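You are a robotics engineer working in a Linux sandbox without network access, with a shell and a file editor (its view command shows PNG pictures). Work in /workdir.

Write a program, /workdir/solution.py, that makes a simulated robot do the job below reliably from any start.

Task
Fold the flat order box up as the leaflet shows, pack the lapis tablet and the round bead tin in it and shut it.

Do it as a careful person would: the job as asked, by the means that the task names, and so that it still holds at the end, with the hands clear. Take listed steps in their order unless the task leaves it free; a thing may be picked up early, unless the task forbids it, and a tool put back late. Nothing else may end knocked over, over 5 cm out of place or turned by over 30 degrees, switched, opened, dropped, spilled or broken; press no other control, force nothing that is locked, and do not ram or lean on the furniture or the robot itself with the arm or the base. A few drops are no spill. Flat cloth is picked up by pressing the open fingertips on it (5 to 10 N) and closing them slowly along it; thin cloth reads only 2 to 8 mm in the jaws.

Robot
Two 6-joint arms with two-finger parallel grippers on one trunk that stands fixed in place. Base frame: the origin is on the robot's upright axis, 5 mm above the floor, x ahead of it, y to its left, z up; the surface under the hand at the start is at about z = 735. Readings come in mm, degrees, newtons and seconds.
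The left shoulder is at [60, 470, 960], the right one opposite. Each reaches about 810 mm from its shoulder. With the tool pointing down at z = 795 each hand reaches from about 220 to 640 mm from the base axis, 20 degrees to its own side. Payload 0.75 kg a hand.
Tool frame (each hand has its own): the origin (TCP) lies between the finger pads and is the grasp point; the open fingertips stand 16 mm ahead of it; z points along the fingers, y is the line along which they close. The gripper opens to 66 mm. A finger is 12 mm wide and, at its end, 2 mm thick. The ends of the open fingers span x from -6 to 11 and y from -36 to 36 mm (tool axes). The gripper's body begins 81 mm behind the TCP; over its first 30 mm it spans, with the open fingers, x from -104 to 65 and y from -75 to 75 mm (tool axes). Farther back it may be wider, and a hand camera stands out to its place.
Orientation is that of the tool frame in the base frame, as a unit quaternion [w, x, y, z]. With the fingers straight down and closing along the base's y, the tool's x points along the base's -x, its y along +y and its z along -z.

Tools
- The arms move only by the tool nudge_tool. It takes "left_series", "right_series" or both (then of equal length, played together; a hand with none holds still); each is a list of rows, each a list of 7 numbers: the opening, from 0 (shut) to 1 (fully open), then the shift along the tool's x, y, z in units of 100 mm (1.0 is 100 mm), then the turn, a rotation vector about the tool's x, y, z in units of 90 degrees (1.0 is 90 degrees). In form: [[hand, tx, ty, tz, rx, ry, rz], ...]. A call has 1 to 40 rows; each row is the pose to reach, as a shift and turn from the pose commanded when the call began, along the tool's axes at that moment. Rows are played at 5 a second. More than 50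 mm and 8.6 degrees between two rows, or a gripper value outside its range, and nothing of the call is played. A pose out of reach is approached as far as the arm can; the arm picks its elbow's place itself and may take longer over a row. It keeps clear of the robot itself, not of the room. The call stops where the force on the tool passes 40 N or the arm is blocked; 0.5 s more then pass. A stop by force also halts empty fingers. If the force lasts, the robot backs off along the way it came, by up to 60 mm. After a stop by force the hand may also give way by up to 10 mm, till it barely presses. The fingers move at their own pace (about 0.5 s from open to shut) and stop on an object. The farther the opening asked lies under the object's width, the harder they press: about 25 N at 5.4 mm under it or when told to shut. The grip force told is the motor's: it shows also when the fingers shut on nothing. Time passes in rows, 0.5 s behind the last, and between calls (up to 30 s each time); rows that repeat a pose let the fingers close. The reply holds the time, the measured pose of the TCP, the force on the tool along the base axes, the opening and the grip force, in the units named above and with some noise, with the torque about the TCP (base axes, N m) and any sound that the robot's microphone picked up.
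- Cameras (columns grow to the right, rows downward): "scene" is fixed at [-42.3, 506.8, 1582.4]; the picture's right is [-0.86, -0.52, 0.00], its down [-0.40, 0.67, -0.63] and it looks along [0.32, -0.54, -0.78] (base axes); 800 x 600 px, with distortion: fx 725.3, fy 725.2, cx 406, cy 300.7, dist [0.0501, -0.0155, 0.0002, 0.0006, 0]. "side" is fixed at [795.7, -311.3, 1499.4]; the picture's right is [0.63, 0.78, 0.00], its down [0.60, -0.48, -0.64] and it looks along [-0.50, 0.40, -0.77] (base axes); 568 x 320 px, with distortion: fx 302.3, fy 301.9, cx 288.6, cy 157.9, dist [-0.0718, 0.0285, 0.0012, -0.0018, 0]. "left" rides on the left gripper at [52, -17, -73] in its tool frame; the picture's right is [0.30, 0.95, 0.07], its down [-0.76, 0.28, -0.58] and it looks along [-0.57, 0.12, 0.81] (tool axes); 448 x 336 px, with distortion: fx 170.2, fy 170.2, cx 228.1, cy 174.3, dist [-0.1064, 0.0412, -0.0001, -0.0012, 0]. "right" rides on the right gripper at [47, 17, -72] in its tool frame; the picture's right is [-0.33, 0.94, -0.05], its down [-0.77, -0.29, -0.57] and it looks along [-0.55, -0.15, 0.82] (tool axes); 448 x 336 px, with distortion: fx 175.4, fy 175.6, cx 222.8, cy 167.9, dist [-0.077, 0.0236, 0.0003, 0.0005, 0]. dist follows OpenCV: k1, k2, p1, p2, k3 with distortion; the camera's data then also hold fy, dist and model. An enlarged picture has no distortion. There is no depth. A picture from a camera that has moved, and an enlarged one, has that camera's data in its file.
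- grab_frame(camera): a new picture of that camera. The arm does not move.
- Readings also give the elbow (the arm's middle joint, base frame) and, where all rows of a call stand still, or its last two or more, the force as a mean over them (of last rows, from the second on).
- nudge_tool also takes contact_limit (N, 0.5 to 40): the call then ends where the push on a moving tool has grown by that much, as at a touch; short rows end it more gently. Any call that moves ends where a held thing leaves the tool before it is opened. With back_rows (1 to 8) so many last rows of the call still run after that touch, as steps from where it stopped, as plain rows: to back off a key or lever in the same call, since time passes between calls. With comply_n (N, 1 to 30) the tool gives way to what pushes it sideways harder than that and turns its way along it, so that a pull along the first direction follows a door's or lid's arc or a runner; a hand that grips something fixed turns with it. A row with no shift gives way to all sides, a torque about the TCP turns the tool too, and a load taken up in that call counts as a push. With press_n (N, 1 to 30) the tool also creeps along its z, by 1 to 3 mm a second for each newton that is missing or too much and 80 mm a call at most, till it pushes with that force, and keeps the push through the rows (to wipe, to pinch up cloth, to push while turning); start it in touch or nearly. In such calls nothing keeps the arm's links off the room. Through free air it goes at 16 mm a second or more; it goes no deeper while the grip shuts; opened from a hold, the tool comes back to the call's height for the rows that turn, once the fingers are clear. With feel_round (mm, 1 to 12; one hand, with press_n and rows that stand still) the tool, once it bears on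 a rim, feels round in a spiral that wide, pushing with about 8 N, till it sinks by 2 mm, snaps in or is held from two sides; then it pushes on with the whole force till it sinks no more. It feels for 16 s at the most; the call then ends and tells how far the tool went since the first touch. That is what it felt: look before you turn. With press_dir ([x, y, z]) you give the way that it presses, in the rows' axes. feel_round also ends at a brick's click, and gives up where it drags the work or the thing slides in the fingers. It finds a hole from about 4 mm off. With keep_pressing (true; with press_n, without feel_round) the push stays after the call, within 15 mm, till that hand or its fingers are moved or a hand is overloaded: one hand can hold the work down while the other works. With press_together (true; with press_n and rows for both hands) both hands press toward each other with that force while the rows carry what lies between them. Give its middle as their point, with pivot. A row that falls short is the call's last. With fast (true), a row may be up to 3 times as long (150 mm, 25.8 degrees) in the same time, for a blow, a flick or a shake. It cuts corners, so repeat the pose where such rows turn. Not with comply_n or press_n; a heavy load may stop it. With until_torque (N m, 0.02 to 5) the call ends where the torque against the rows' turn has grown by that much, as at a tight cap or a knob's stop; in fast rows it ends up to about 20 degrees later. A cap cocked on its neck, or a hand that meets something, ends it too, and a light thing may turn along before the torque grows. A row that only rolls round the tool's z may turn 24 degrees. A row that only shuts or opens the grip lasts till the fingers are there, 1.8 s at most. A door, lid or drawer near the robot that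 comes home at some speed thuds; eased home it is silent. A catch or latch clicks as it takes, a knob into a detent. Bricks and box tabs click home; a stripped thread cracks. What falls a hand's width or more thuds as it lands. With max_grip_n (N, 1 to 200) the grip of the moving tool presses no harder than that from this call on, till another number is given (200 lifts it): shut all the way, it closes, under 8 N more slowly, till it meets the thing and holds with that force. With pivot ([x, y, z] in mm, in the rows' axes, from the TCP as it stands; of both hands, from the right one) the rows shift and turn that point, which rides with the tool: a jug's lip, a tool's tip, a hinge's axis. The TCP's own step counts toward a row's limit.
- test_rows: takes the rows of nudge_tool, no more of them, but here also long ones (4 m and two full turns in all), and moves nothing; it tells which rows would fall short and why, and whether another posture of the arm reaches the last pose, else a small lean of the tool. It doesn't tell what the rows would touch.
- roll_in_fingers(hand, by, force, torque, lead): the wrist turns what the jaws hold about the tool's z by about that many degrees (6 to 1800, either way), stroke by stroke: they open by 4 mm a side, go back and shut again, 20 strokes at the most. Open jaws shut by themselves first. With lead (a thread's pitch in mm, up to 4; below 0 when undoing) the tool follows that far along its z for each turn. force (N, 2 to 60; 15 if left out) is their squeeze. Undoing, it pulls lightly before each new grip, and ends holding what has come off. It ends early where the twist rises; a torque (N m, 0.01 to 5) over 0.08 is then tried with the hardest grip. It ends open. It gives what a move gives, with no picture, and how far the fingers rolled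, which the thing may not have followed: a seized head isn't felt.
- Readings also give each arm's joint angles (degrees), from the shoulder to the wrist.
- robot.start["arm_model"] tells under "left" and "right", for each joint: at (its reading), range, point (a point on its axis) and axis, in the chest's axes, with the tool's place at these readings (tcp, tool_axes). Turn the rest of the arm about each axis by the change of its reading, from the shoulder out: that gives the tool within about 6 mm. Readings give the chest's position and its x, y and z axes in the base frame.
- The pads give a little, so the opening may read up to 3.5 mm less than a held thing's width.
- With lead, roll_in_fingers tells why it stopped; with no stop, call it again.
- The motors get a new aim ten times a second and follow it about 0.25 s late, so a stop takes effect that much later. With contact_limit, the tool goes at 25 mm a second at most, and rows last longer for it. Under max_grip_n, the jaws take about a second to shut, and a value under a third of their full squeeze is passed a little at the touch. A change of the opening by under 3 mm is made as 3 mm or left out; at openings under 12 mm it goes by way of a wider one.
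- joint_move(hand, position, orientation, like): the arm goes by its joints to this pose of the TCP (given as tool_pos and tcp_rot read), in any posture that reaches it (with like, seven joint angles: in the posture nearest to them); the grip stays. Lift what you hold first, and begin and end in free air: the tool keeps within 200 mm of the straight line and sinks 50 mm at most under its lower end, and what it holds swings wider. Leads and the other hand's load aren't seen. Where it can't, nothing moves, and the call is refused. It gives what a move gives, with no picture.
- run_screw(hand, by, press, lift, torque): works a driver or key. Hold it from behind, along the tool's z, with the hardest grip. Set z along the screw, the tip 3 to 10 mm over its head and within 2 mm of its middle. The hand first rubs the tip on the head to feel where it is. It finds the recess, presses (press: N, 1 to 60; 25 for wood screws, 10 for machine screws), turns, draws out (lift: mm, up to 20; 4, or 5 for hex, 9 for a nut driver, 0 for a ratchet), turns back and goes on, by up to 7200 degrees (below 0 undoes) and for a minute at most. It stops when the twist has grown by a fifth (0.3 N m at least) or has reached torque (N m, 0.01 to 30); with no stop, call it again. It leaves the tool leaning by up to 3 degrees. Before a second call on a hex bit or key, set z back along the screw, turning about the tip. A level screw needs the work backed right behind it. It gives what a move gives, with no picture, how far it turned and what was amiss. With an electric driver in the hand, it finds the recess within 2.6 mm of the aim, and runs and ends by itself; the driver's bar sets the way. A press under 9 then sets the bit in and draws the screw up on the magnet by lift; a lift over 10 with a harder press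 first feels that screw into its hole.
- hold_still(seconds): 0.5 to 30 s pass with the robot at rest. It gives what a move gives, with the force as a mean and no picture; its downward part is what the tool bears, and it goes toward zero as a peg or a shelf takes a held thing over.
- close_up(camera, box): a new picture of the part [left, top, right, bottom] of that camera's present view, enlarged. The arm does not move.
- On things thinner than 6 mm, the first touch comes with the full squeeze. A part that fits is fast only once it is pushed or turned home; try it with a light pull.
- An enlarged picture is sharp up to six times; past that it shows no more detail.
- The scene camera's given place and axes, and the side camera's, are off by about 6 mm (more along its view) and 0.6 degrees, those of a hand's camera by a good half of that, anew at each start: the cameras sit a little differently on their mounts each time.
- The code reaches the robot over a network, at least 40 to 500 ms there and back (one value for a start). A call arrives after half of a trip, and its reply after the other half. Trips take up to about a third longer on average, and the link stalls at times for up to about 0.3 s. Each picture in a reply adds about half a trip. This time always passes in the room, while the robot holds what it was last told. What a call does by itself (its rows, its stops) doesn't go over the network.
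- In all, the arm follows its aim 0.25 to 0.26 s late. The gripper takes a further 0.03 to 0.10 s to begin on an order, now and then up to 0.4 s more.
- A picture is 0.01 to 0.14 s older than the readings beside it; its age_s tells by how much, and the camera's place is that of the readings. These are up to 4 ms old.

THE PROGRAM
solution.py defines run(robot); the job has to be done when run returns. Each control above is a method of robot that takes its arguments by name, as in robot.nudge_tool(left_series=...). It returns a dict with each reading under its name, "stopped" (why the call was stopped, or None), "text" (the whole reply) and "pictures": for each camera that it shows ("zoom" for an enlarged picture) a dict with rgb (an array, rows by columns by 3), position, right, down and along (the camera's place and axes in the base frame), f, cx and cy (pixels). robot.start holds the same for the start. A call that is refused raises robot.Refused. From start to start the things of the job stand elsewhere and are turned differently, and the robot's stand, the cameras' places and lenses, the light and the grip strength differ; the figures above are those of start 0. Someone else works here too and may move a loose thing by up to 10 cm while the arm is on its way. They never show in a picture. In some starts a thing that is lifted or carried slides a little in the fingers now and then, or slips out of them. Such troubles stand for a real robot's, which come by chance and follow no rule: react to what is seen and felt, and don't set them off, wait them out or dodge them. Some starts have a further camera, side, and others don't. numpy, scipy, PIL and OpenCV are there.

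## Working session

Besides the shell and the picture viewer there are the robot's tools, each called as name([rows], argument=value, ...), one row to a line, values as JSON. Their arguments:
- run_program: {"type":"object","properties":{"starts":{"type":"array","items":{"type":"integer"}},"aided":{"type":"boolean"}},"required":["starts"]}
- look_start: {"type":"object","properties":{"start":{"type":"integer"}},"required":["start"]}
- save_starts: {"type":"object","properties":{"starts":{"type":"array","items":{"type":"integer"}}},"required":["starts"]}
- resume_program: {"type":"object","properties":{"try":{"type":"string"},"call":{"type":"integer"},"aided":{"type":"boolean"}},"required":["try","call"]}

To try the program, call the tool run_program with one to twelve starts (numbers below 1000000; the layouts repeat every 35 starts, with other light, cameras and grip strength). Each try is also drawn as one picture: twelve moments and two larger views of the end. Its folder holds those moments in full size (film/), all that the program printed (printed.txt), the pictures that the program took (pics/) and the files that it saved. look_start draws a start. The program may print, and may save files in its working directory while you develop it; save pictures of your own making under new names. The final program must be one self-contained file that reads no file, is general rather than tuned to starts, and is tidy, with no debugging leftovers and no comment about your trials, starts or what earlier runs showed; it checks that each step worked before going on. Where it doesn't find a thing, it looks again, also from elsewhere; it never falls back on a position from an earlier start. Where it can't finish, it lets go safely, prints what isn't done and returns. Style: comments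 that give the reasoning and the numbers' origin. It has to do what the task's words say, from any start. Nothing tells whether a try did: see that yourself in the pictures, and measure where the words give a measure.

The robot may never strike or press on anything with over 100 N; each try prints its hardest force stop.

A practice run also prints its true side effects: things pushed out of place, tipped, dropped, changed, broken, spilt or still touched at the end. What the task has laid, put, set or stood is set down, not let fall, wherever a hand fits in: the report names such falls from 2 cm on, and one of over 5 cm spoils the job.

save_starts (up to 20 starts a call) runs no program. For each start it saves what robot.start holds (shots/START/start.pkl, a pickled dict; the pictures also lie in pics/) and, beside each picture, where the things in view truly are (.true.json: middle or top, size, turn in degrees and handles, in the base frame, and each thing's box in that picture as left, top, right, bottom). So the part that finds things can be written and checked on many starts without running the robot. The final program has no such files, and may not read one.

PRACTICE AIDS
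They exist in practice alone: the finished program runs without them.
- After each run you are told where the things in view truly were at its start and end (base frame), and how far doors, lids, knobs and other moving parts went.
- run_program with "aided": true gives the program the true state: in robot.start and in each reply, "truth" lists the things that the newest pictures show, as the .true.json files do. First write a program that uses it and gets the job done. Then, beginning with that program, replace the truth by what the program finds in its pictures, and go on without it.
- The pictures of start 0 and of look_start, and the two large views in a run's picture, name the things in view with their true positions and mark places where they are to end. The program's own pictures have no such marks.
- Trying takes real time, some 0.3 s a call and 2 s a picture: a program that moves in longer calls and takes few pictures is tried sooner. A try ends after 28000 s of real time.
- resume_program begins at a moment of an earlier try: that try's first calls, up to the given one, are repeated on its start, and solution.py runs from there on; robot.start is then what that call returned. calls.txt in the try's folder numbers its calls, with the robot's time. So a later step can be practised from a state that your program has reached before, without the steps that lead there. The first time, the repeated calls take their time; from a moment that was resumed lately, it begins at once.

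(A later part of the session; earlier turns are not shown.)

```bash
cd /workdir && cat src/50_bench.py
```

```text
# ---------------------------------------------------------------- the bench

# Work is told in the box's frame. A way to do a hand's part of it is a dict of named strokes, each
# a list of steps; the hand comes down from above to the one named hover. A scene gives the ways that
# each of the hands working at one time has to choose from.
Choice = namedtuple("Choice", "margin ways bodies")
CARRY_HEIGHT = WALL + 18


def at(point, axes, grip, finger=0, push=(0, 0, 0)):
    """A step for the middle between the fingertips, or for the finger on that side of it."""
    return Step(pose(point, axes) @ pose([0, -finger * grip / 2, 0]), grip, np.array(push, float))


def above(step, by):
    return Step(raised(step.pose, by), step.grip)


def placed(frame, step):
    return Step(frame @ step.pose, step.grip, frame[:3, :3] @ step.push)


def pins(arm, spots, brace=0):
    """Ways to pin the card to the table with the shut fingers, side by side: one fingertip alone
    would pierce it. The soft joints pass on 0.6 of a push, so this gives about 20 N."""
    return [dict(hover=[at([x, y, 32], axes, 0)], press=[at([x, y, 4], axes, 0), at([x, y, 4], axes, 0, 0, (brace, 0, -33))])
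            for x, y in spots for roll, turn, lean in product((0, 180), (0, 15, -15, 30), (36, 45, 26))
            for axes in [slanted(arm, lean, 0, turn * arm.side) @ rz(roll)]]


def side_pinch(arm, box, k, y, lean):
    a = box.angles[SIDES[k] + " side"]
    return at([k * (SIDE_X + 24 * cos(a)), y, CARD / 2 + 24 * sin(a)], slanted(arm, lean), 30)


class Bench:
    """The robot at its table, with what it knows of the things on it."""

    def __init__(self, robot):
        self.room = Room()
        self.arms = Mover(robot, self.room)
        self.left, self.right = self.arms.both
        self.eyes = Eyes(robot, self.arms.both)
        self.calibration = Calibration([self.eyes.cameras[arm.name] for arm in self.arms.both])
        self.box = Box(pose([400, 0, self.room.table]))
        self.items = {}

    def know(self, box):
        self.box, self.arms.card = box, box.card()

    # ------------------------------------------------------------ moving about the box

    def choose(self, box, scene, least=-6):
        """The ways with the most room for this scene, the first among equals; None if none has
        more than `least`."""
        card, rated = box.card(), []
        for arm, ways in scene.items():
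            rated.append([])
            for way in ways:
                margin, bodies = AMPLE, []
                for step in sum(way.values(), [above(step, 80 - step.pose[2, 3]) for step in way.get("hover", [])]):
                    spare, body = self.room.margin(arm, placed(box.frame, step), card)
                    margin = min(margin, spare)
                    bodies.append(body)
                    if margin <= least:
                        break
                else:
                    rated[-1].append((margin, way, np.vstack(bodies)))
            if not rated[-1]:
                return None
        best = None
        for pair in product(*[sorted(options, key=lambda option: -option[0]) for options in rated]):
            margins, ways, bodies = zip(*pair)
            if min(margins) > least:
                margin = min(*margins, hands_margin(*bodies) if len(pair) > 1 else AMPLE)
                if margin > least:
                    least, best = margin, Choice(margin, ways, bodies)
        return best

    def ways(self, scene):
        choice = self.choose(self.box, scene)
        if not choice:
            raise Trouble("the hands have no room")
        return choice.ways

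    def headroom(self):
        return max(self.arms.card[:, 2].max(initial=0) - self.room.table, 20) + 22

    def together(self, strokes, speed=60, rest=0):
        paths = {arm: [placed(self.box.frame, step) for step in stroke] for arm, stroke in strokes.items()}
        if not self.arms.move(paths, speed, False, rest):
            raise Trouble("a hand was stopped")

    def go(self, arm, stroke, speed=60, rest=0):
        self.together({arm: stroke}, speed, rest)

    def grip(self, arm, opening):
        self.arms.move({arm: Step(arm.goal, opening)}, free=False, rest=3)

    def approach(self, arm, step):
        """Bring a hand above a step, see that the box is still where it was, and come down."""
        self.arms.cross(arm, placed(self.box.frame, step), self.headroom())
        aimed = self.box.frame @ step.pose
        self.look(arm)
        if norm(between(aimed, self.box.frame @ step.pose)[:3]) > 15:
            raise Trouble("the box has moved")
        if not self.arms.move({arm: placed(self.box.frame, step)}, 140):
            raise Trouble(f"the {arm.name} hand met something")
        self.arms.settle(arm)

    def pin(self, arm, way):
        self.approach(arm, *way["hover"])
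        self.go(arm, way["press"], 45)

    def park(self, *arms):
        for arm in arms:
            self.arms.cross(arm, at([320, arm.side * 340, self.room.table + 160], slanted(arm, 15), OPEN), self.headroom())
            if not arm.in_step:
                self.arms.swing(arm, raised(arm.goal, 10))

    # ------------------------------------------------------------ looking

    def look(self, *arms, folds=()):
        """Follow the box in new pictures, with a choice of {crease: angles} for folds that are in
        doubt. If it is not near where it was, search the table."""
        shapes = self.box.variants({name: (min(folds[name]), max(folds[name])) for name in folds})
        views = self.eyes.close_ups(padded(np.vstack([box.edges() for box in shapes + [self.box]]), 30), arms)
        box = recognise(views, self.box, folds)
        if misfit(views, box) > .02:
            views = [self.eyes.whole(name) for name in self.eyes.cameras]
            found = sorted((found for view in views for found in find_box(view, self.box)), key=lambda found: -found[0])
            boxes = [recognise(views, guess, folds) for _, guess in found[:3]] + [box]
            box = boxes[likeness(views, boxes, TABLE).argmax()]
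            if misfit(views, box) > .06:
                raise Trouble("the box is not to be seen")
        self.know(box)

    def measure(self, folds, *arms):
        """See which of these angles the creases have, enlarged."""
        views = self.eyes.close_ups(padded(self.box.moving(folds), 20), arms)
        self.know(fit_folds(views, self.box, folds))
        return [self.box.angles[name] for name in folds]

    def expect(self, angles):
        self.know(self.box.folded(angles))

    def lookouts(self, arm):
        """Steps from which a hand's camera has the table in view, in postures that differ much."""
        return [at([x, arm.side * y, self.room.table + z], slanted(arm, lean, tilt, arm.side * turn), OPEN)
                for x, y, z, lean, tilt, turn in ((380, 330, 242, 10, 0, 0), (330, 200, 262, 0, 15, 60), (330, 350, 162, 30, -15, 20))]

    def survey(self):
        """Find the blank, the arms' errors, the table and the leaflet."""
        for arm in self.arms.both:
            self.arms.lift(arm, 200)
            self.arms.swing(arm, raised(arm.goal, 10))
        for _ in range(3):
            views = []
            for arm in sorted(self.arms.both, key=lambda arm: arm.side * arm.tip[1, 3]):
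                for step in self.lookouts(arm):
                    self.arms.cross(arm, step, 100)
                    views.append(self.eyes.whole(arm.name))
                any(map(self.calibration.sight_fingers, views[-3:]))
            fixed = [self.eyes.whole(name) for name in self.eyes.fixed]
            self.calibration.lies.append(self.find_blank(views + fixed).frame)
            for view in filter(self.calibration.sight_blank, views):
                view.camera.balance(view, Box(self.calibration.lies[-1]))
            self.chart(views + fixed)
            if self.calibrate():
                return self.chart(views + fixed)
        raise Trouble("the flat box is not to be found")

    def find_blank(self, views):
        """Of the likeliest places in all views, the one where most of its outline fits."""
        def fitting(found):
            _, blank, view = found
            count, _ = fit_camera(view, lambda reach: box_outline(view, blank, reach))
            view.pose = view.camera.true_pose(view)
            return count

        found = sorted(((*found, view) for view in views for found in find_box(view, self.box)), key=lambda found: -found[0])
        return max(found[:6], key=fitting)[1]

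    def adopt_calibration(self):
        self.know(Box(self.calibration.lies[-1]))
        self.room.table = self.box.frame[2, 3]
        for view in self.eyes.close_ups(padded(self.box.edges(), 40), ()):
            count, _ = fit_camera(view, lambda reach: box_outline(view, self.box, reach), (40, 20, 8, 4, 2), (8, 1))
            if count > 70:
                view.camera.mount = view.pose @ inv(view.told) @ view.camera.told
                view.camera.balance(view, self.box)

    def chart(self, views):
        self.adopt_calibration()
        for view in views:
            view.pose = view.camera.true_pose(view)
        self.room.chart(views, self.box)
        for name in ITEMS:
            self.spot(name, views)

    def calibrate(self):
        """Sight the blank from near by, in postures like those of the work."""
        x, y, z = self.box.frame[:3, 3]
        for arm in self.arms.both:
            near = np.array([np.clip(x, 340, 420), arm.side * max(arm.side * y, -40), z])
            for ahead, out, up, lean, tilt in ((-80, 110, 60, 10, 0), (-60, 100, 100, 25, 30), (0, 30, 80, 40, 0),
                                               (90, 110, 60, 25, 0), (60, 100, 90, 20, -35)):
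                step = max((at(near + [ahead + shift, arm.side * out, up], slanted(arm, lean, tilt), OPEN)
                            for shift in (0, -40, 40, -80)), key=lambda step: self.arms.margin(arm, [step]))
                if self.arms.margin(arm, [step]) > 10:
                    self.arms.cross(arm, step, 50)
                    self.calibration.sight_blank(self.eyes.whole(arm.name))
            self.park(arm)
        return self.calibration.agrees()

    def from_items(self, points, but):
        """How far these points are from any item but this one."""
        return np.min([np.full(points.shape[:-1], 999)] + [
            beyond(item.size, (points[..., :2] - item.frame[:2, 3]) @ item.frame[:2, :2])
            for item in self.items.values() if item and item.name != but], 0)

    def spot(self, name, views, area=Grid((150, -450), (750, 550), 2.5)):
        """Look for an item on the table, away from the other one."""
        to_edge, to_leaflet = (lookup(chart, TABLE.index(area.xy)) for chart in (self.room.to_edge, self.room.to_leaflet))
        allowed = (to_edge > -5) & (to_leaflet > 10) & (self.from_items(area.xy, name) > 15)
        self.items[name] = find_item(views, name, area, self.box, to_edge < 12, allowed)
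        return self.items[name]

    def spot_near(self, name, place, arm=None):
        return self.spot(name, self.eyes.close_ups(padded(place, 90), [arm or self.left]), Grid(place - 80, place + 80, 1.5))

    def seek(self, name):
        """Look for an item all over the table, from one place after the other."""
        views = []
        for step in self.lookouts(self.left):
            self.arms.cross(self.left, step, self.headroom())
            views += [self.eyes.whole(camera) for camera in self.eyes.cameras]
            if self.spot(name, views):
                return self.items[name]
        raise Trouble(f"the {name} is not to be found")

    # ------------------------------------------------------------ carrying

    def grasp(self, item, places):
        """The left hand's best way to take an item across its width and set it down at one of these
        places: the room to spare, the item's frame, the hand's pose in that frame, and the place."""
        def spare(T):
            return self.arms.margin(self.left, [Step(raised(T, up), OPEN) for up in (0, 70)])

        ways = []
        for lean in (0, 12, -12, 25, -25):      # more would catch on the box's walls
            hand = pose(Z * (3 + 5 * sin(abs(lean))), ry(lean) @ aim(-Z, Y))
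            place = max(places, key=lambda place: spare(place @ hand))
            for frame in alike(item):
                beside = self.from_items(apply(frame, [OPEN / 2 * Y, -OPEN / 2 * Y]), item.name).min()
                ways.append((min(spare(frame @ hand), spare(place @ hand), beside), frame, hand, place))
        return max(ways, key=lambda way: way[0])

    def carry(self, name, places):
        """Take an item to one of these places, and see that it lies there."""
        arm, arms = self.left, self.arms
        for _ in range(8):
            item = self.items[name] or self.seek(name)
            spare, planned, hand, place = self.grasp(item, places)
            if spare < 2:
                self.draw_near(item)
                continue
            arms.cross(arm, Step(planned @ hand, OPEN), CARRY_HEIGHT)
            item = self.spot_near(name, planned[:3, 3])
            if not item:
                continue
            frame = min(alike(item), key=lambda frame: norm(between(planned, frame)))
            if norm(between(planned, frame)) > 12:
                continue
            self.items[name] = None
            if self.deliver(Step(frame @ hand, OPEN), Step(place @ hand, item.size[1] - 14), item.size[1]):
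                item = self.spot_near(name, place[:3, 3])
                if item and norm((item.frame - place)[:2, 3]) < 15:
                    return
        raise Trouble(f"the {name} keeps getting away")

    def deliver(self, take, put, width):
        """Grip at one step and let go at the other; says whether the hand kept hold on the way."""
        arm, arms = self.left, self.arms
        arms.move({arm: above(take, 24)}, 140)
        arms.settle(arm)
        arms.move({arm: take}, 40, False)
        self.grip(arm, put.grip)
        arms.lift(arm, 15)
        try:
            if arm.width > width - 9:
                arms.cross(arm, put, CARRY_HEIGHT)
        except Trouble:
            put = take._replace(grip=put.grip)
        held = arm.width > width - 9
        if held:
            arms.move({arm: [above(put, arm.goal[2, 3] - put.pose[2, 3]), above(put, 10)]}, 140)
            arms.move({arm: put._replace(push=-3 * Z)}, 30, False, 1)
            self.grip(arm, min(OPEN, arm.width + 14))
        arms.lift(arm, 80)
        return held

    def drag(self, arm, step, shift):
        """Press on something at this step and take it along: the pads hold better than the mat."""
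        self.arms.move({arm: [step] * 6 + [placed(pose(shift), step)]}, 40, False, press_n=5,
                       press_dir=(-step.pose[2, :3]).tolist())
        arm.in_step = False
        self.park(arm)

    def draw_near(self, item):
        """Drag an item that lies too far out toward the left shoulder."""
        place, ways = item.frame[:3, 3], []
        shift = 90 * rz(heading(self.left.shoulder - place)) @ X
        for lean, arm, roll in product((15, 25, 35, 45), self.arms.both, (1, -1)):
            across = np.cross(Z, arm.shoulder - place)
            ways.append((arm, at(place + (item.size[2] + 3) * Z, about(across, lean) @ aim(-Z, roll * across), 18)))
        arm, step = max(ways, key=lambda way: self.arms.margin(way[0], [way[1], above(way[1], 40), placed(pose(shift), way[1])]))
        self.arms.cross(arm, step, self.headroom())
        item = self.spot_near(item.name, place, arm)
        if item and norm(item.frame[:3, 3] - place) < 8:
            self.drag(arm, step, shift)
            self.spot_near(item.name, place + shift * .7)
        else:
            self.park(arm)

    def slide(self, frame):
        """Wipe the flat blank part of the way to a new place, under two fingertips."""
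        shift = (frame - self.box.frame)[:3, 3]
        shift *= min(1.1, 130 / norm(shift))
        # Pressed on the line through its middle, it does not turn. A hand that pushes away from
        # its shoulder wedges itself against the table, so pulling counts for more.
        spots = [np.clip([0, -50, 4] + ahead * unit(shift) @ self.box.frame[:3, :3], (-25, -200, 4), (25, 150, 4))
                 for ahead in (0, 50, 110, 200)]
        ways = [(arm, placed(self.box.frame, at(spot, slanted(arm, lean), 60)))
                for spot in spots for lean in (15, 30) for arm in self.arms.both]
        arm, step = max(ways, key=lambda way: self.arms.margin(way[0], [way[1], placed(pose(shift), way[1])])
                        - 10 * max(0, unit(shift) @ unit(self.box.frame[:3, 3] - way[0].shoulder)))
        self.approach(arm, above(placed(inv(self.box.frame), step), 5))
        self.know(self.box.put(pose(.9 * shift) @ self.box.frame))
        self.drag(arm, step, shift)
        self.look(arm)

    def shift(self, frame):
        """Carry the box by a raised side, to a new place or as far that way as a hand reaches."""
        pinches = [(arm, side_pinch(arm, self.box, k, y, lean)) for y in (0, -30, 30) for lean in (15, 30, 5)
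                   for k in SIDES if self.box.angles[SIDES[k] + " side"] > 55 for arm in self.arms.both]
        for part in (1, .7, .4):
            goal = self.box.frame @ small(between(self.box.frame, frame) * part)
            margins = [self.arms.margin(arm, [placed(T, step) for T in (self.box.frame, goal) for step in (pinch, above(pinch, 50))])
                       for arm, pinch in pinches]
            if max(margins) > 4:
                break
        arm, pinch = pinches[np.argmax(margins)]
        self.approach(arm, pinch)
        self.grip(arm, 0)
        self.know(self.box.put(goal))
        self.go(arm, [pinch._replace(grip=0)], 80)
        self.grip(arm, pinch.grip)
        self.park(arm)
        self.look(arm)
```

```bash
cd /workdir && cat src/60_work.py
```

```text
# ---------------------------------------------------------------- the leaflet's steps


class Work:
    """One step of the job. `home` is where the box best stands for it (x, y, turn), by the arms'
    reach; `result` the creases it changes, which may fall `short` by so many degrees; `footing`
    the points that need the table under them."""

    result, short, footing = {}, 8, []

    def __init__(self, bench):
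        self.bench, self.left, self.right = bench, bench.left, bench.right
        self.arm, self.tries = self.right, 0

    def scenes(self, box):
        raise NotImplementedError

    def do(self):
        raise NotImplementedError

    def check(self, *arms):
        """Look, also with these arms' cameras, whether the step is done."""
        self.bench.look(*arms, folds={self.name: range(0, 111, 10)})
        angle, = self.bench.measure({self.name: np.arange(-3, 120, 1.5)}, *arms)
        return angle > self.result[self.name] - self.short


class Fold(Work):
    """Stand up a side, a wing or the flap: the left hand pins the card, a finger of the right one
    rubs the edge up off the table, gets under it and pushes it over. Card keeps about 0.55 of a
    fold beyond the first 10 degrees, and 0.65 if it is held there for some seconds."""

    def __init__(self, bench, name, home, along, spots, peak, dwell, rest, brace=0):
        super().__init__(bench)
        self.name, self.home, self.result = name, home, {name: rest}
        self.along, self.peak, self.dwell, self.effort = along, peak, dwell, 1
        self.panel = panel = PANELS[name]
        self.length = (panel.outline @ panel.out[:2]).max() - panel.hinge @ panel.out
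        self.footing = [self.point(self.length + 8, 0)[:2], spots[0]]
        self.scene = {self.right: [self.strokes(lean, tilt) for tilt in (15, 8) for lean in (27, 18, 10, 0)],
                      self.left: pins(self.left, spots, brace)}

    def point(self, out, up):
        return self.panel.hinge + self.along * abs(np.cross(Z, self.panel.out)) + out * self.panel.out + up * Z

    def strokes(self, lean, tilt):
        out, length = self.panel.out, self.length
        # Tilted outward, the outer finger's pad is a ramp for the card's edge.
        axes = about(np.cross(Z, out), tilt) @ slanted(self.right, lean, 0, 90 * out[1])

        def step(x, z, push=0, down=0, grip=OPEN):
            return at(self.point(x, z + 4.85 * sin(lean)), axes, grip, np.sign(axes[:, 1] @ out), -push * out - down * Z)

        def arc(a, depth, push):
            """The fingertip `depth` below the edge of the panel at `a` degrees."""
            b = max(a, 70)
            return step(length * cos(a) + 1.5 * sin(a) - depth * cos(b), 1.5 + length * sin(a) - 1.5 * cos(a) - depth * sin(b),
                        push * sin(b), -push * cos(b), OPEN - a / 3)

        return dict(hover=[step(length + 7, 8)],
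                    land=[step(length + 7, 3), step(length + 7, -1, 0, 4), step(length - 2, -1, 3, 4), step(length, 0, 20, 4)],
                    rub=[step(length * cos(a), length * sin(a), 20) for a in (9, 18, 27)],
                    leave=[step(length + 3, length * sin(20)), step(length + 10, 10)],
                    under=[step(length + 6, 1), step(length - 2, 1), step(length - 2, 1, 8), arc(20, 10, 8), arc(35, 13, 8)],
                    over=[arc(a, 12, 12) for a in np.linspace(50, self.peak, 7)],
                    back=[arc(a, 10, 0) for a in np.linspace(self.peak, self.peak / 2, 4)] + [step(length / 2, 65, 0, 0, 50)])

    def scenes(self, box):
        return [self.scene]

    def do(self):
        bench, arm, name = self.bench, self.arm, self.name
        way, pin = bench.ways(self.scene)
        bench.pin(self.left, pin)
        if self.panel.parent == "lid":
            bench.expect({"floor": bench.box.angles["back wall"], "lid": 0})
        bench.approach(arm, *way["hover"])
        if bench.box.angles[name] < 20:
            effort, self.effort = self.effort, .85 * self.effort    # gentler next time, if this stops a hand
            bench.go(arm, [step._replace(push=effort * step.push) for step in way["land"] + way["rub"]], 15)
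            self.effort = 1.15 * effort                             # harder, if it has not done
            bench.go(arm, way["leave"])
        bench.expect(self.result)
        bench.go(arm, way["under"], 30)
        bench.go(arm, way["over"], rest=5 * self.dwell)
        bench.go(arm, way["back"], 80)


class Ear(Work):
    """Turn an ear in. One finger sweeps it inside, the other follows from outside, and the jaws
    squeeze it back against its side, from where it springs to a right angle."""

    home, short = (415, 10, 0), 17

    def __init__(self, bench, k, end, squeeze):
        super().__init__(bench)
        self.name, self.k, self.squeeze = f"{SIDES[k]} {end} ear", k, squeeze
        self.result = {self.name: 87}
        self.arm, self.holder = (self.left, self.right) if end == "front" else (self.right, self.left)
        self.pins = pins(self.holder, [(0, -self.arm.side * y) for y in (38, 15)])

    def strokes(self, side, lean, tilt):
        k, e = self.k, self.arm.side

        def step(a, z, grip, finger):
            hinge = SIDE_X + 24 * cos(side)
            return at([k * (hinge - 38 * sin(a)), e * (EAR_Y + 3 + 38 * cos(a)), z], slanted(self.arm, lean, k * tilt),
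                      grip, finger * k * e)

        return dict(hover=[step(-25, 16, 45, 1)],
                    sweep=[step(a, 16, 45, 1) for a in range(0, 81, 20)],
                    change=[step(50, 16, 45, 1), step(20, 16, 45, 1), step(20, 60, 45, 1), step(10, 60, 20, -1), step(10, 30, 20, -1)],
                    follow=[step(a, 30, 38 * sin(a) + np.interp(a, (90, 130), (14, 2)), -1) for a in range(30, 136, 15)],
                    squeeze=[step(180, 30, self.squeeze, 1)],
                    back=[step(180, 30, 32, 1), step(180, 65, 32, 1)])

    def scenes(self, box):
        side = box.angles[SIDES[self.k] + " side"]
        return [{self.arm: [self.strokes(side, lean, tilt) for tilt in (4, 0) for lean in (20, 12, 28)], self.holder: self.pins}]

    def do(self):
        bench, arm = self.bench, self.arm
        way, pin = bench.ways(*self.scenes(bench.box))
        bench.pin(self.holder, pin)
        hover, *strokes = way.values()
        bench.approach(arm, *hover)
        bench.expect(self.result)
        for stroke in strokes:
            bench.go(arm, stroke)


class Front(Work):
    """Raise the front wall, roll the inner wall over the ears and press its tabs into their slots."""

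    name, home, footing = "front wall", Ear.home, [(45, 165)]
    result = {"front wall": 90, "wall top": 80, "inner wall": 100, **{f"{side} {part}": 90 for side in SIDES.values() for part in ("side", "front ear")}}

    def strokes(self):
        def step(y, z, lean, grip, finger, push=(0, 0)):
            return at([45, y, z], aim([0, -sin(lean), -cos(lean)], Y), grip, finger, [0, -push[0], -push[1]])

        def arc(a, r, grip=60, finger=1):
            return step(FRONT_Y + r * cos(a), 2 + r * sin(a), 45, grip, finger)

        def astride(y, z, lean, push=(0, 0)):
            return step(y, z, lean, (79 - y) / cos(lean), -1, push)

        return dict(
            hover=[arc(1, 114)], under=[arc(0, 86)],
            lift=[arc(20, 65), arc(50, 44), arc(75, 38), arc(90, 38)],
            change=[arc(60, 40), arc(30, 60), arc(30, 125), arc(25, 100, 0, -1)],
            stand=[arc(a, 84, 0, -1) for a in (40, 60, 75)] + [astride(78, 88, 45, (3, 0))],
            roll=[astride(64, 86, 41, (4, 2)), astride(49, 78, 35, (3, 3)), astride(39, 66, 28, (0, 4)), astride(34, 52, 22, (0, 4))],
            down=[astride(34, 38, 12, (0, 4)), astride(34, 24, 0, (0, 5)), astride(35, 7, 0, (0, 4))],
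            nip=[astride(56, 6, 0)], free=[step(96, 9, 0, OPEN, 1)],
            rise=[step(100, 36, 15, OPEN, 1), step(98, 38, 32, OPEN, 1)], beyond=[step(122, 26, 48, OPEN, 1)],
            again=[step(80, 38, 32, OPEN, 1), astride(38, 64, 30)],
            wipe=[astride(37, 41, 14, (0, 2)), astride(43, 29, 3, (0, 2)), astride(52, 21, 0)],
            pinch=[astride(63, 18, 0), step(73, 18, 0, 7, 0)],
            back=[step(96, 18, 0, OPEN, 1)])

    def scenes(self, box):
        way = self.strokes()
        presses = [dict(hover=[at([-90, 40, 75], axes, 0)], press=[at([-62, 70.5, 61], axes, 0), at([-62, 70.5, 52], axes, 0)])
                   for lean in (10, 15, 20) for tilt in (-12, -18) for axes in [slanted(self.right, lean, tilt)]]
        return [{self.left: [way]}, {self.right: [dict(hover=[side_pinch(self.right, box, 1, -25, 35)])]},
                {self.right: presses, self.left: [dict(pinch=way["pinch"])]}]

    def do(self):
        bench, left, right = self.bench, self.left, self.right
        (way,), (hold,), (ridge, _) = map(bench.ways, self.scenes(bench.box))
        strokes = [("lift", 60, 0), ("change", 100, 0), ("stand", 60, 0), ("roll", 60, 0), ("down", 60, 0), ("nip", 20, 2),
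                   ("free", 60, 2), ("rise", 80, 0), ("again", 80, 0), ("wipe", 50, 0), ("pinch", 15, 2)]
        angles = bench.box.angles
        if angles["front wall"] < 20:
            slip_under(bench, left, way, *hold["hover"], 20)
        else:
            hold_down(bench, right, *hold["hover"])
            rolled = angles["wall top"] + angles["inner wall"] > 70
            bench.approach(left, way["beyond" if rolled else "change"][-1])
            strokes = strokes[-3 if rolled else 2:]
        bench.expect({"front wall": 60})
        for stroke, speed, rest in strokes:
            bench.go(left, way[stroke], speed, rest)
        bench.grip(right, 30)
        bench.expect(self.result)
        bench.approach(right, *ridge["hover"])
        bench.go(right, ridge["press"], 50)
        for force in (25, 40, 50, 50, 55):
            bench.go(right, [ridge["press"][-1]._replace(push=-force * Z)], 40, 5)
            if bench.arms.clicks:
                break
        bench.go(right, ridge["press"][::-1] + ridge["hover"])
        bench.park(right)
        bench.go(left, way["back"], rest=3)
        bench.park(left)

    def check(self, *arms):
        self.bench.look(*arms, folds={"front wall": range(0, 101, 10), "wall top": (0, 30, 55, 80), "inner wall": (0, 35, 70, 100)})
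        return self.bench.arms.clicks and self.bench.box.angles["front wall"] > 75


def hold_down(bench, arm, pinch):
    """Hold the box by a side."""
    bench.approach(arm, pinch)
    bench.grip(arm, 0)
    bench.go(arm, [Step(pinch.pose, 0, -30 * Z)])


def slip_under(bench, arm, way, pinch, height):
    """Put a fingertip under a flat panel while the other hand raises the box by a side. That hand
    then goes on holding the box down."""
    other = bench.arms.other(arm)
    bench.approach(other, pinch)
    bench.grip(other, 0)
    bench.approach(arm, *way["hover"])
    held = Step(inv(bench.box.frame) @ other.goal, 0)
    bench.go(other, [above(held, height)])
    bench.go(arm, way["under"], 40)
    bench.go(other, [held, held._replace(push=-30 * Z)])


def behind(x, a, r, lean=45, grip=OPEN):
    """A step for the right hand's lower finger, on an arc about the back wall's crease."""
    return at([x, BACK_Y - r * cos(a), 2 + r * sin(a)], aim([0, sin(lean), -cos(lean)], Y), grip, -1)


def rising(x, length):
    return [behind(x, a, length - depth, lean) for a, depth, lean in
            ((15, 14, 55), (30, 14, 60), (45, 20, 60), (60, 28, 58), (75, 32, 54), (90, 34, 50))]


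class Back(Work):
    """Crease the back wall by raising it, then lay it down again: the wings and the flap can only
    be folded with the lid on the table."""

    name, home, footing = "back wall", (405, 112, 0), [(0, -300)]
    result, short = {"back wall": 9}, 6.5

    def scenes(self, box):
        def arc(*place):
            return behind(0, *place)

        way = dict(hover=[arc(.5, 243)], under=[arc(0, 218)], lift=rising(0, 230),
                   change=[arc(70, 200), arc(50, 208), arc(32, 220), arc(30, 290, 40), arc(45, 280, 30, 0),
                           arc(60, 262, 25, 0), arc(70, 245, 20, 0), arc(70, 200, 15, 0)],
                   lay=[arc(a, 170, 15, 0) for a in (60, 45, 30, 15, 1)], back=[arc(25, 170, 15, 0)])
        # Leaning less, the left hand would be in the lid's way.
        return [{self.right: [way]}, {self.left: [dict(hover=[side_pinch(self.left, box, k, -15, 37)]) for k in SIDES]}]

    def do(self):
        bench, arm = self.bench, self.right
        (way,), (hold,) = map(bench.ways, self.scenes(bench.box))
        if bench.box.angles[self.name] < 20:
            slip_under(bench, arm, way, *hold["hover"], 38)
            bench.expect({self.name: 50})
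            bench.go(arm, way["lift"], 100)
            bench.go(arm, way["change"], 150)
        else:
            hold_down(bench, self.left, *hold["hover"])
            bench.approach(arm, way["change"][-1])
        bench.go(arm, way["lay"], 80, 2)
        bench.go(arm, way["back"], 100)
        bench.grip(self.left, 30)
        bench.expect(self.result)

    def check(self, *arms):
        return super().check(*arms) and self.bench.box.angles[self.name] < 20


class Shut(Work):
    """Close the lid. Nothing latches it: it stays down by the wings, which spring out against the
    sides. So both hands squeeze them in while they pass the sides' edges, at about 40 degrees."""

    name, home = "lid", (400, 115, 15)

    def scenes(self, box):
        def on_lid(a, x, depth, along=97):
            return [x, BACK_Y + along * sin(a) + depth * cos(a), WALL + CARD / 2 + along * cos(a) - depth * sin(a)]

        def astride(a, wing, out=0, along=97):
            """One fingertip on the lid, the other on the near wing's face, 29 mm from its crease."""
            x, depth = WING_X + 29 * cos(wing) + 1.5 * sin(wing), 29 * sin(wing) - 1.5 * cos(wing)
            axes = about([0, sin(a), cos(a)], -np.degrees(np.arcsin((depth + 2) / OPEN)))
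            return at(on_lid(a, -x - out, depth, along), axes @ slanted(self.right, max(20, 45 - a)), OPEN, 1)

        def on_wing(a, x):
            return at(on_lid(a, x, 31), about([0, 1, -1], 28) @ slanted(self.left, 45), 0)

        def before(x, y, z, lean=35, push=0):
            return at([x, y, z], slanted(self.left, lean), 0, 0, -push * Z)

        around = [before(20, 100, 70, 40), before(118, 90, 80, 45)]
        return [{self.right: [dict(hover=[behind(-55, 2, 205)], under=[behind(-55, 2, 178)], lift=rising(-55, 191),
                                   lean=[astride(3, 0, 24, 112), astride(20, 15), astride(42, 15)],
                                   ready=[astride(29, 15)], squeeze=[astride(29, wing) for wing in (50, 70, 85, 97)],
                                   enter=[astride(a, 97) for a in (41, 53)], free=[astride(53, 97, 15), astride(53, 10)],
                                   poise=[astride(66, 45)], tuck=[astride(a, 45) for a in (76, 81)],
                                   press=[astride(90, 45)], back=[astride(a, 45) for a in (80, 60)])]},
                {self.left: [dict(hover=[before(0, 73, 63)], press=[before(0, 73, 54), before(0, 73, 54, push=25)],
                                  change=[before(0, 73, 54), *around, on_wing(42, 120)],
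                                  ready=[on_wing(29, 120)], squeeze=[on_wing(29, x) for x in (107, 94, 84, 77)],
                                  enter=[on_wing(a, 77) for a in (41, 53)], free=[on_wing(53, 92), on_wing(53, 125)],
                                  away=around[::-1], horn=[before(20, 74, 64), before(20, 64, 57)],
                                  back=[before(20, 80, 64), around[0]])]}]

    def squeeze(self, push, guide):
        """Bring the lid down to where the sides hold the wings; says whether both went in."""
        bench, left, right = self.bench, self.left, self.right

        def both(stroke, *forces):
            bench.together({arm: [step._replace(push=-arm.side * force * X) for step, force in zip(way[stroke][-len(forces):], forces)]
                            for arm, way in ((left, guide), (right, push))}, 35)

        force = 12
        both("ready", 0)
        both("squeeze", 2, 6, 10, force)
        for _ in range(3):
            wide = bench.box.frame[:3, 0] @ (left.tip - left.goal - right.tip + right.goal)[:3, 3]
            if wide > 3:
                force = min(force + wide / 2, 30)
                both("squeeze", force)
        both("enter", force, force)
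        both("free", 0, 0)
        bench.expect({"back wall": 87, "lid": 56, "near wing": 88, "far wing": 88})
        bench.look(left, right)
        return bench.measure({"near wing": (40, 88), "far wing": (40, 88)}, left, right) == [88, 88]

    def do(self):
        bench, left, right = self.bench, self.left, self.right
        (push,), (guide,) = map(bench.ways, self.scenes(bench.box))
        if bench.box.angles["lid"] < 62:
            bench.pin(left, guide)
            bench.approach(right, *push["hover"])
            bench.expect({"back wall": 55, "lid": 30})
            for stroke, speed in (("under", 40), ("lift", 90), ("lean", 85)):
                bench.go(right, push[stroke], speed)
            bench.go(left, guide["change"], 100)
            if not any(self.squeeze(push, guide) for _ in range(4)):
                raise Trouble("the wings do not go in")
            bench.go(left, guide["away"], 90)
        else:
            bench.approach(right, push["back"][-1])
            bench.approach(left, guide["away"][-1])
        bench.go(right, push["poise"], 40)
        bench.go(left, guide["horn"])
        bench.go(right, push["tuck"], 40)
        bench.go(left, guide["back"])
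        bench.go(right, push["press"], 30, 25)
        bench.go(right, push["back"])
        bench.expect({"back wall": 90, "lid": 90, "flap": 90})
        bench.park(left, right)

    def check(self, *arms):
        self.bench.look(self.left, self.right, folds={"back wall": range(10, 91, 10), "lid": range(0, 91, 6)})
        back, lid = (self.bench.box.angles[name] for name in ("back wall", "lid"))
        return back > 83 and back + lid > 174


class Pack(Work):
    """Lay both items on the floor of the box, at the place where it will be shut."""

    name, home = "packing", Shut.home
    seats = {"tablet": pose([-28, -5, CARD], rz(90)), "tin": pose([36, -5, CARD])}

    def scenes(self, box):
        return Shut(self.bench).scenes(box)

    def packed(self, name):
        item = self.bench.items[name] or self.bench.seek(name)
        return abs(between(self.bench.box.frame, item.frame)[:2]).max() < 60

    def do(self):
        for name, seat in self.seats.items():
            if not self.packed(name):
                self.bench.look()
                self.bench.carry(name, [self.bench.box.frame @ seat @ pose(axes=rz(turn)) for turn in (0, 180)])

    def check(self, *arms):
        for name, seat in self.seats.items():
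            if self.packed(name):
                self.bench.spot_near(name, apply(self.bench.box.frame, seat[:3, 3]))
        return all(map(self.packed, self.seats))
```

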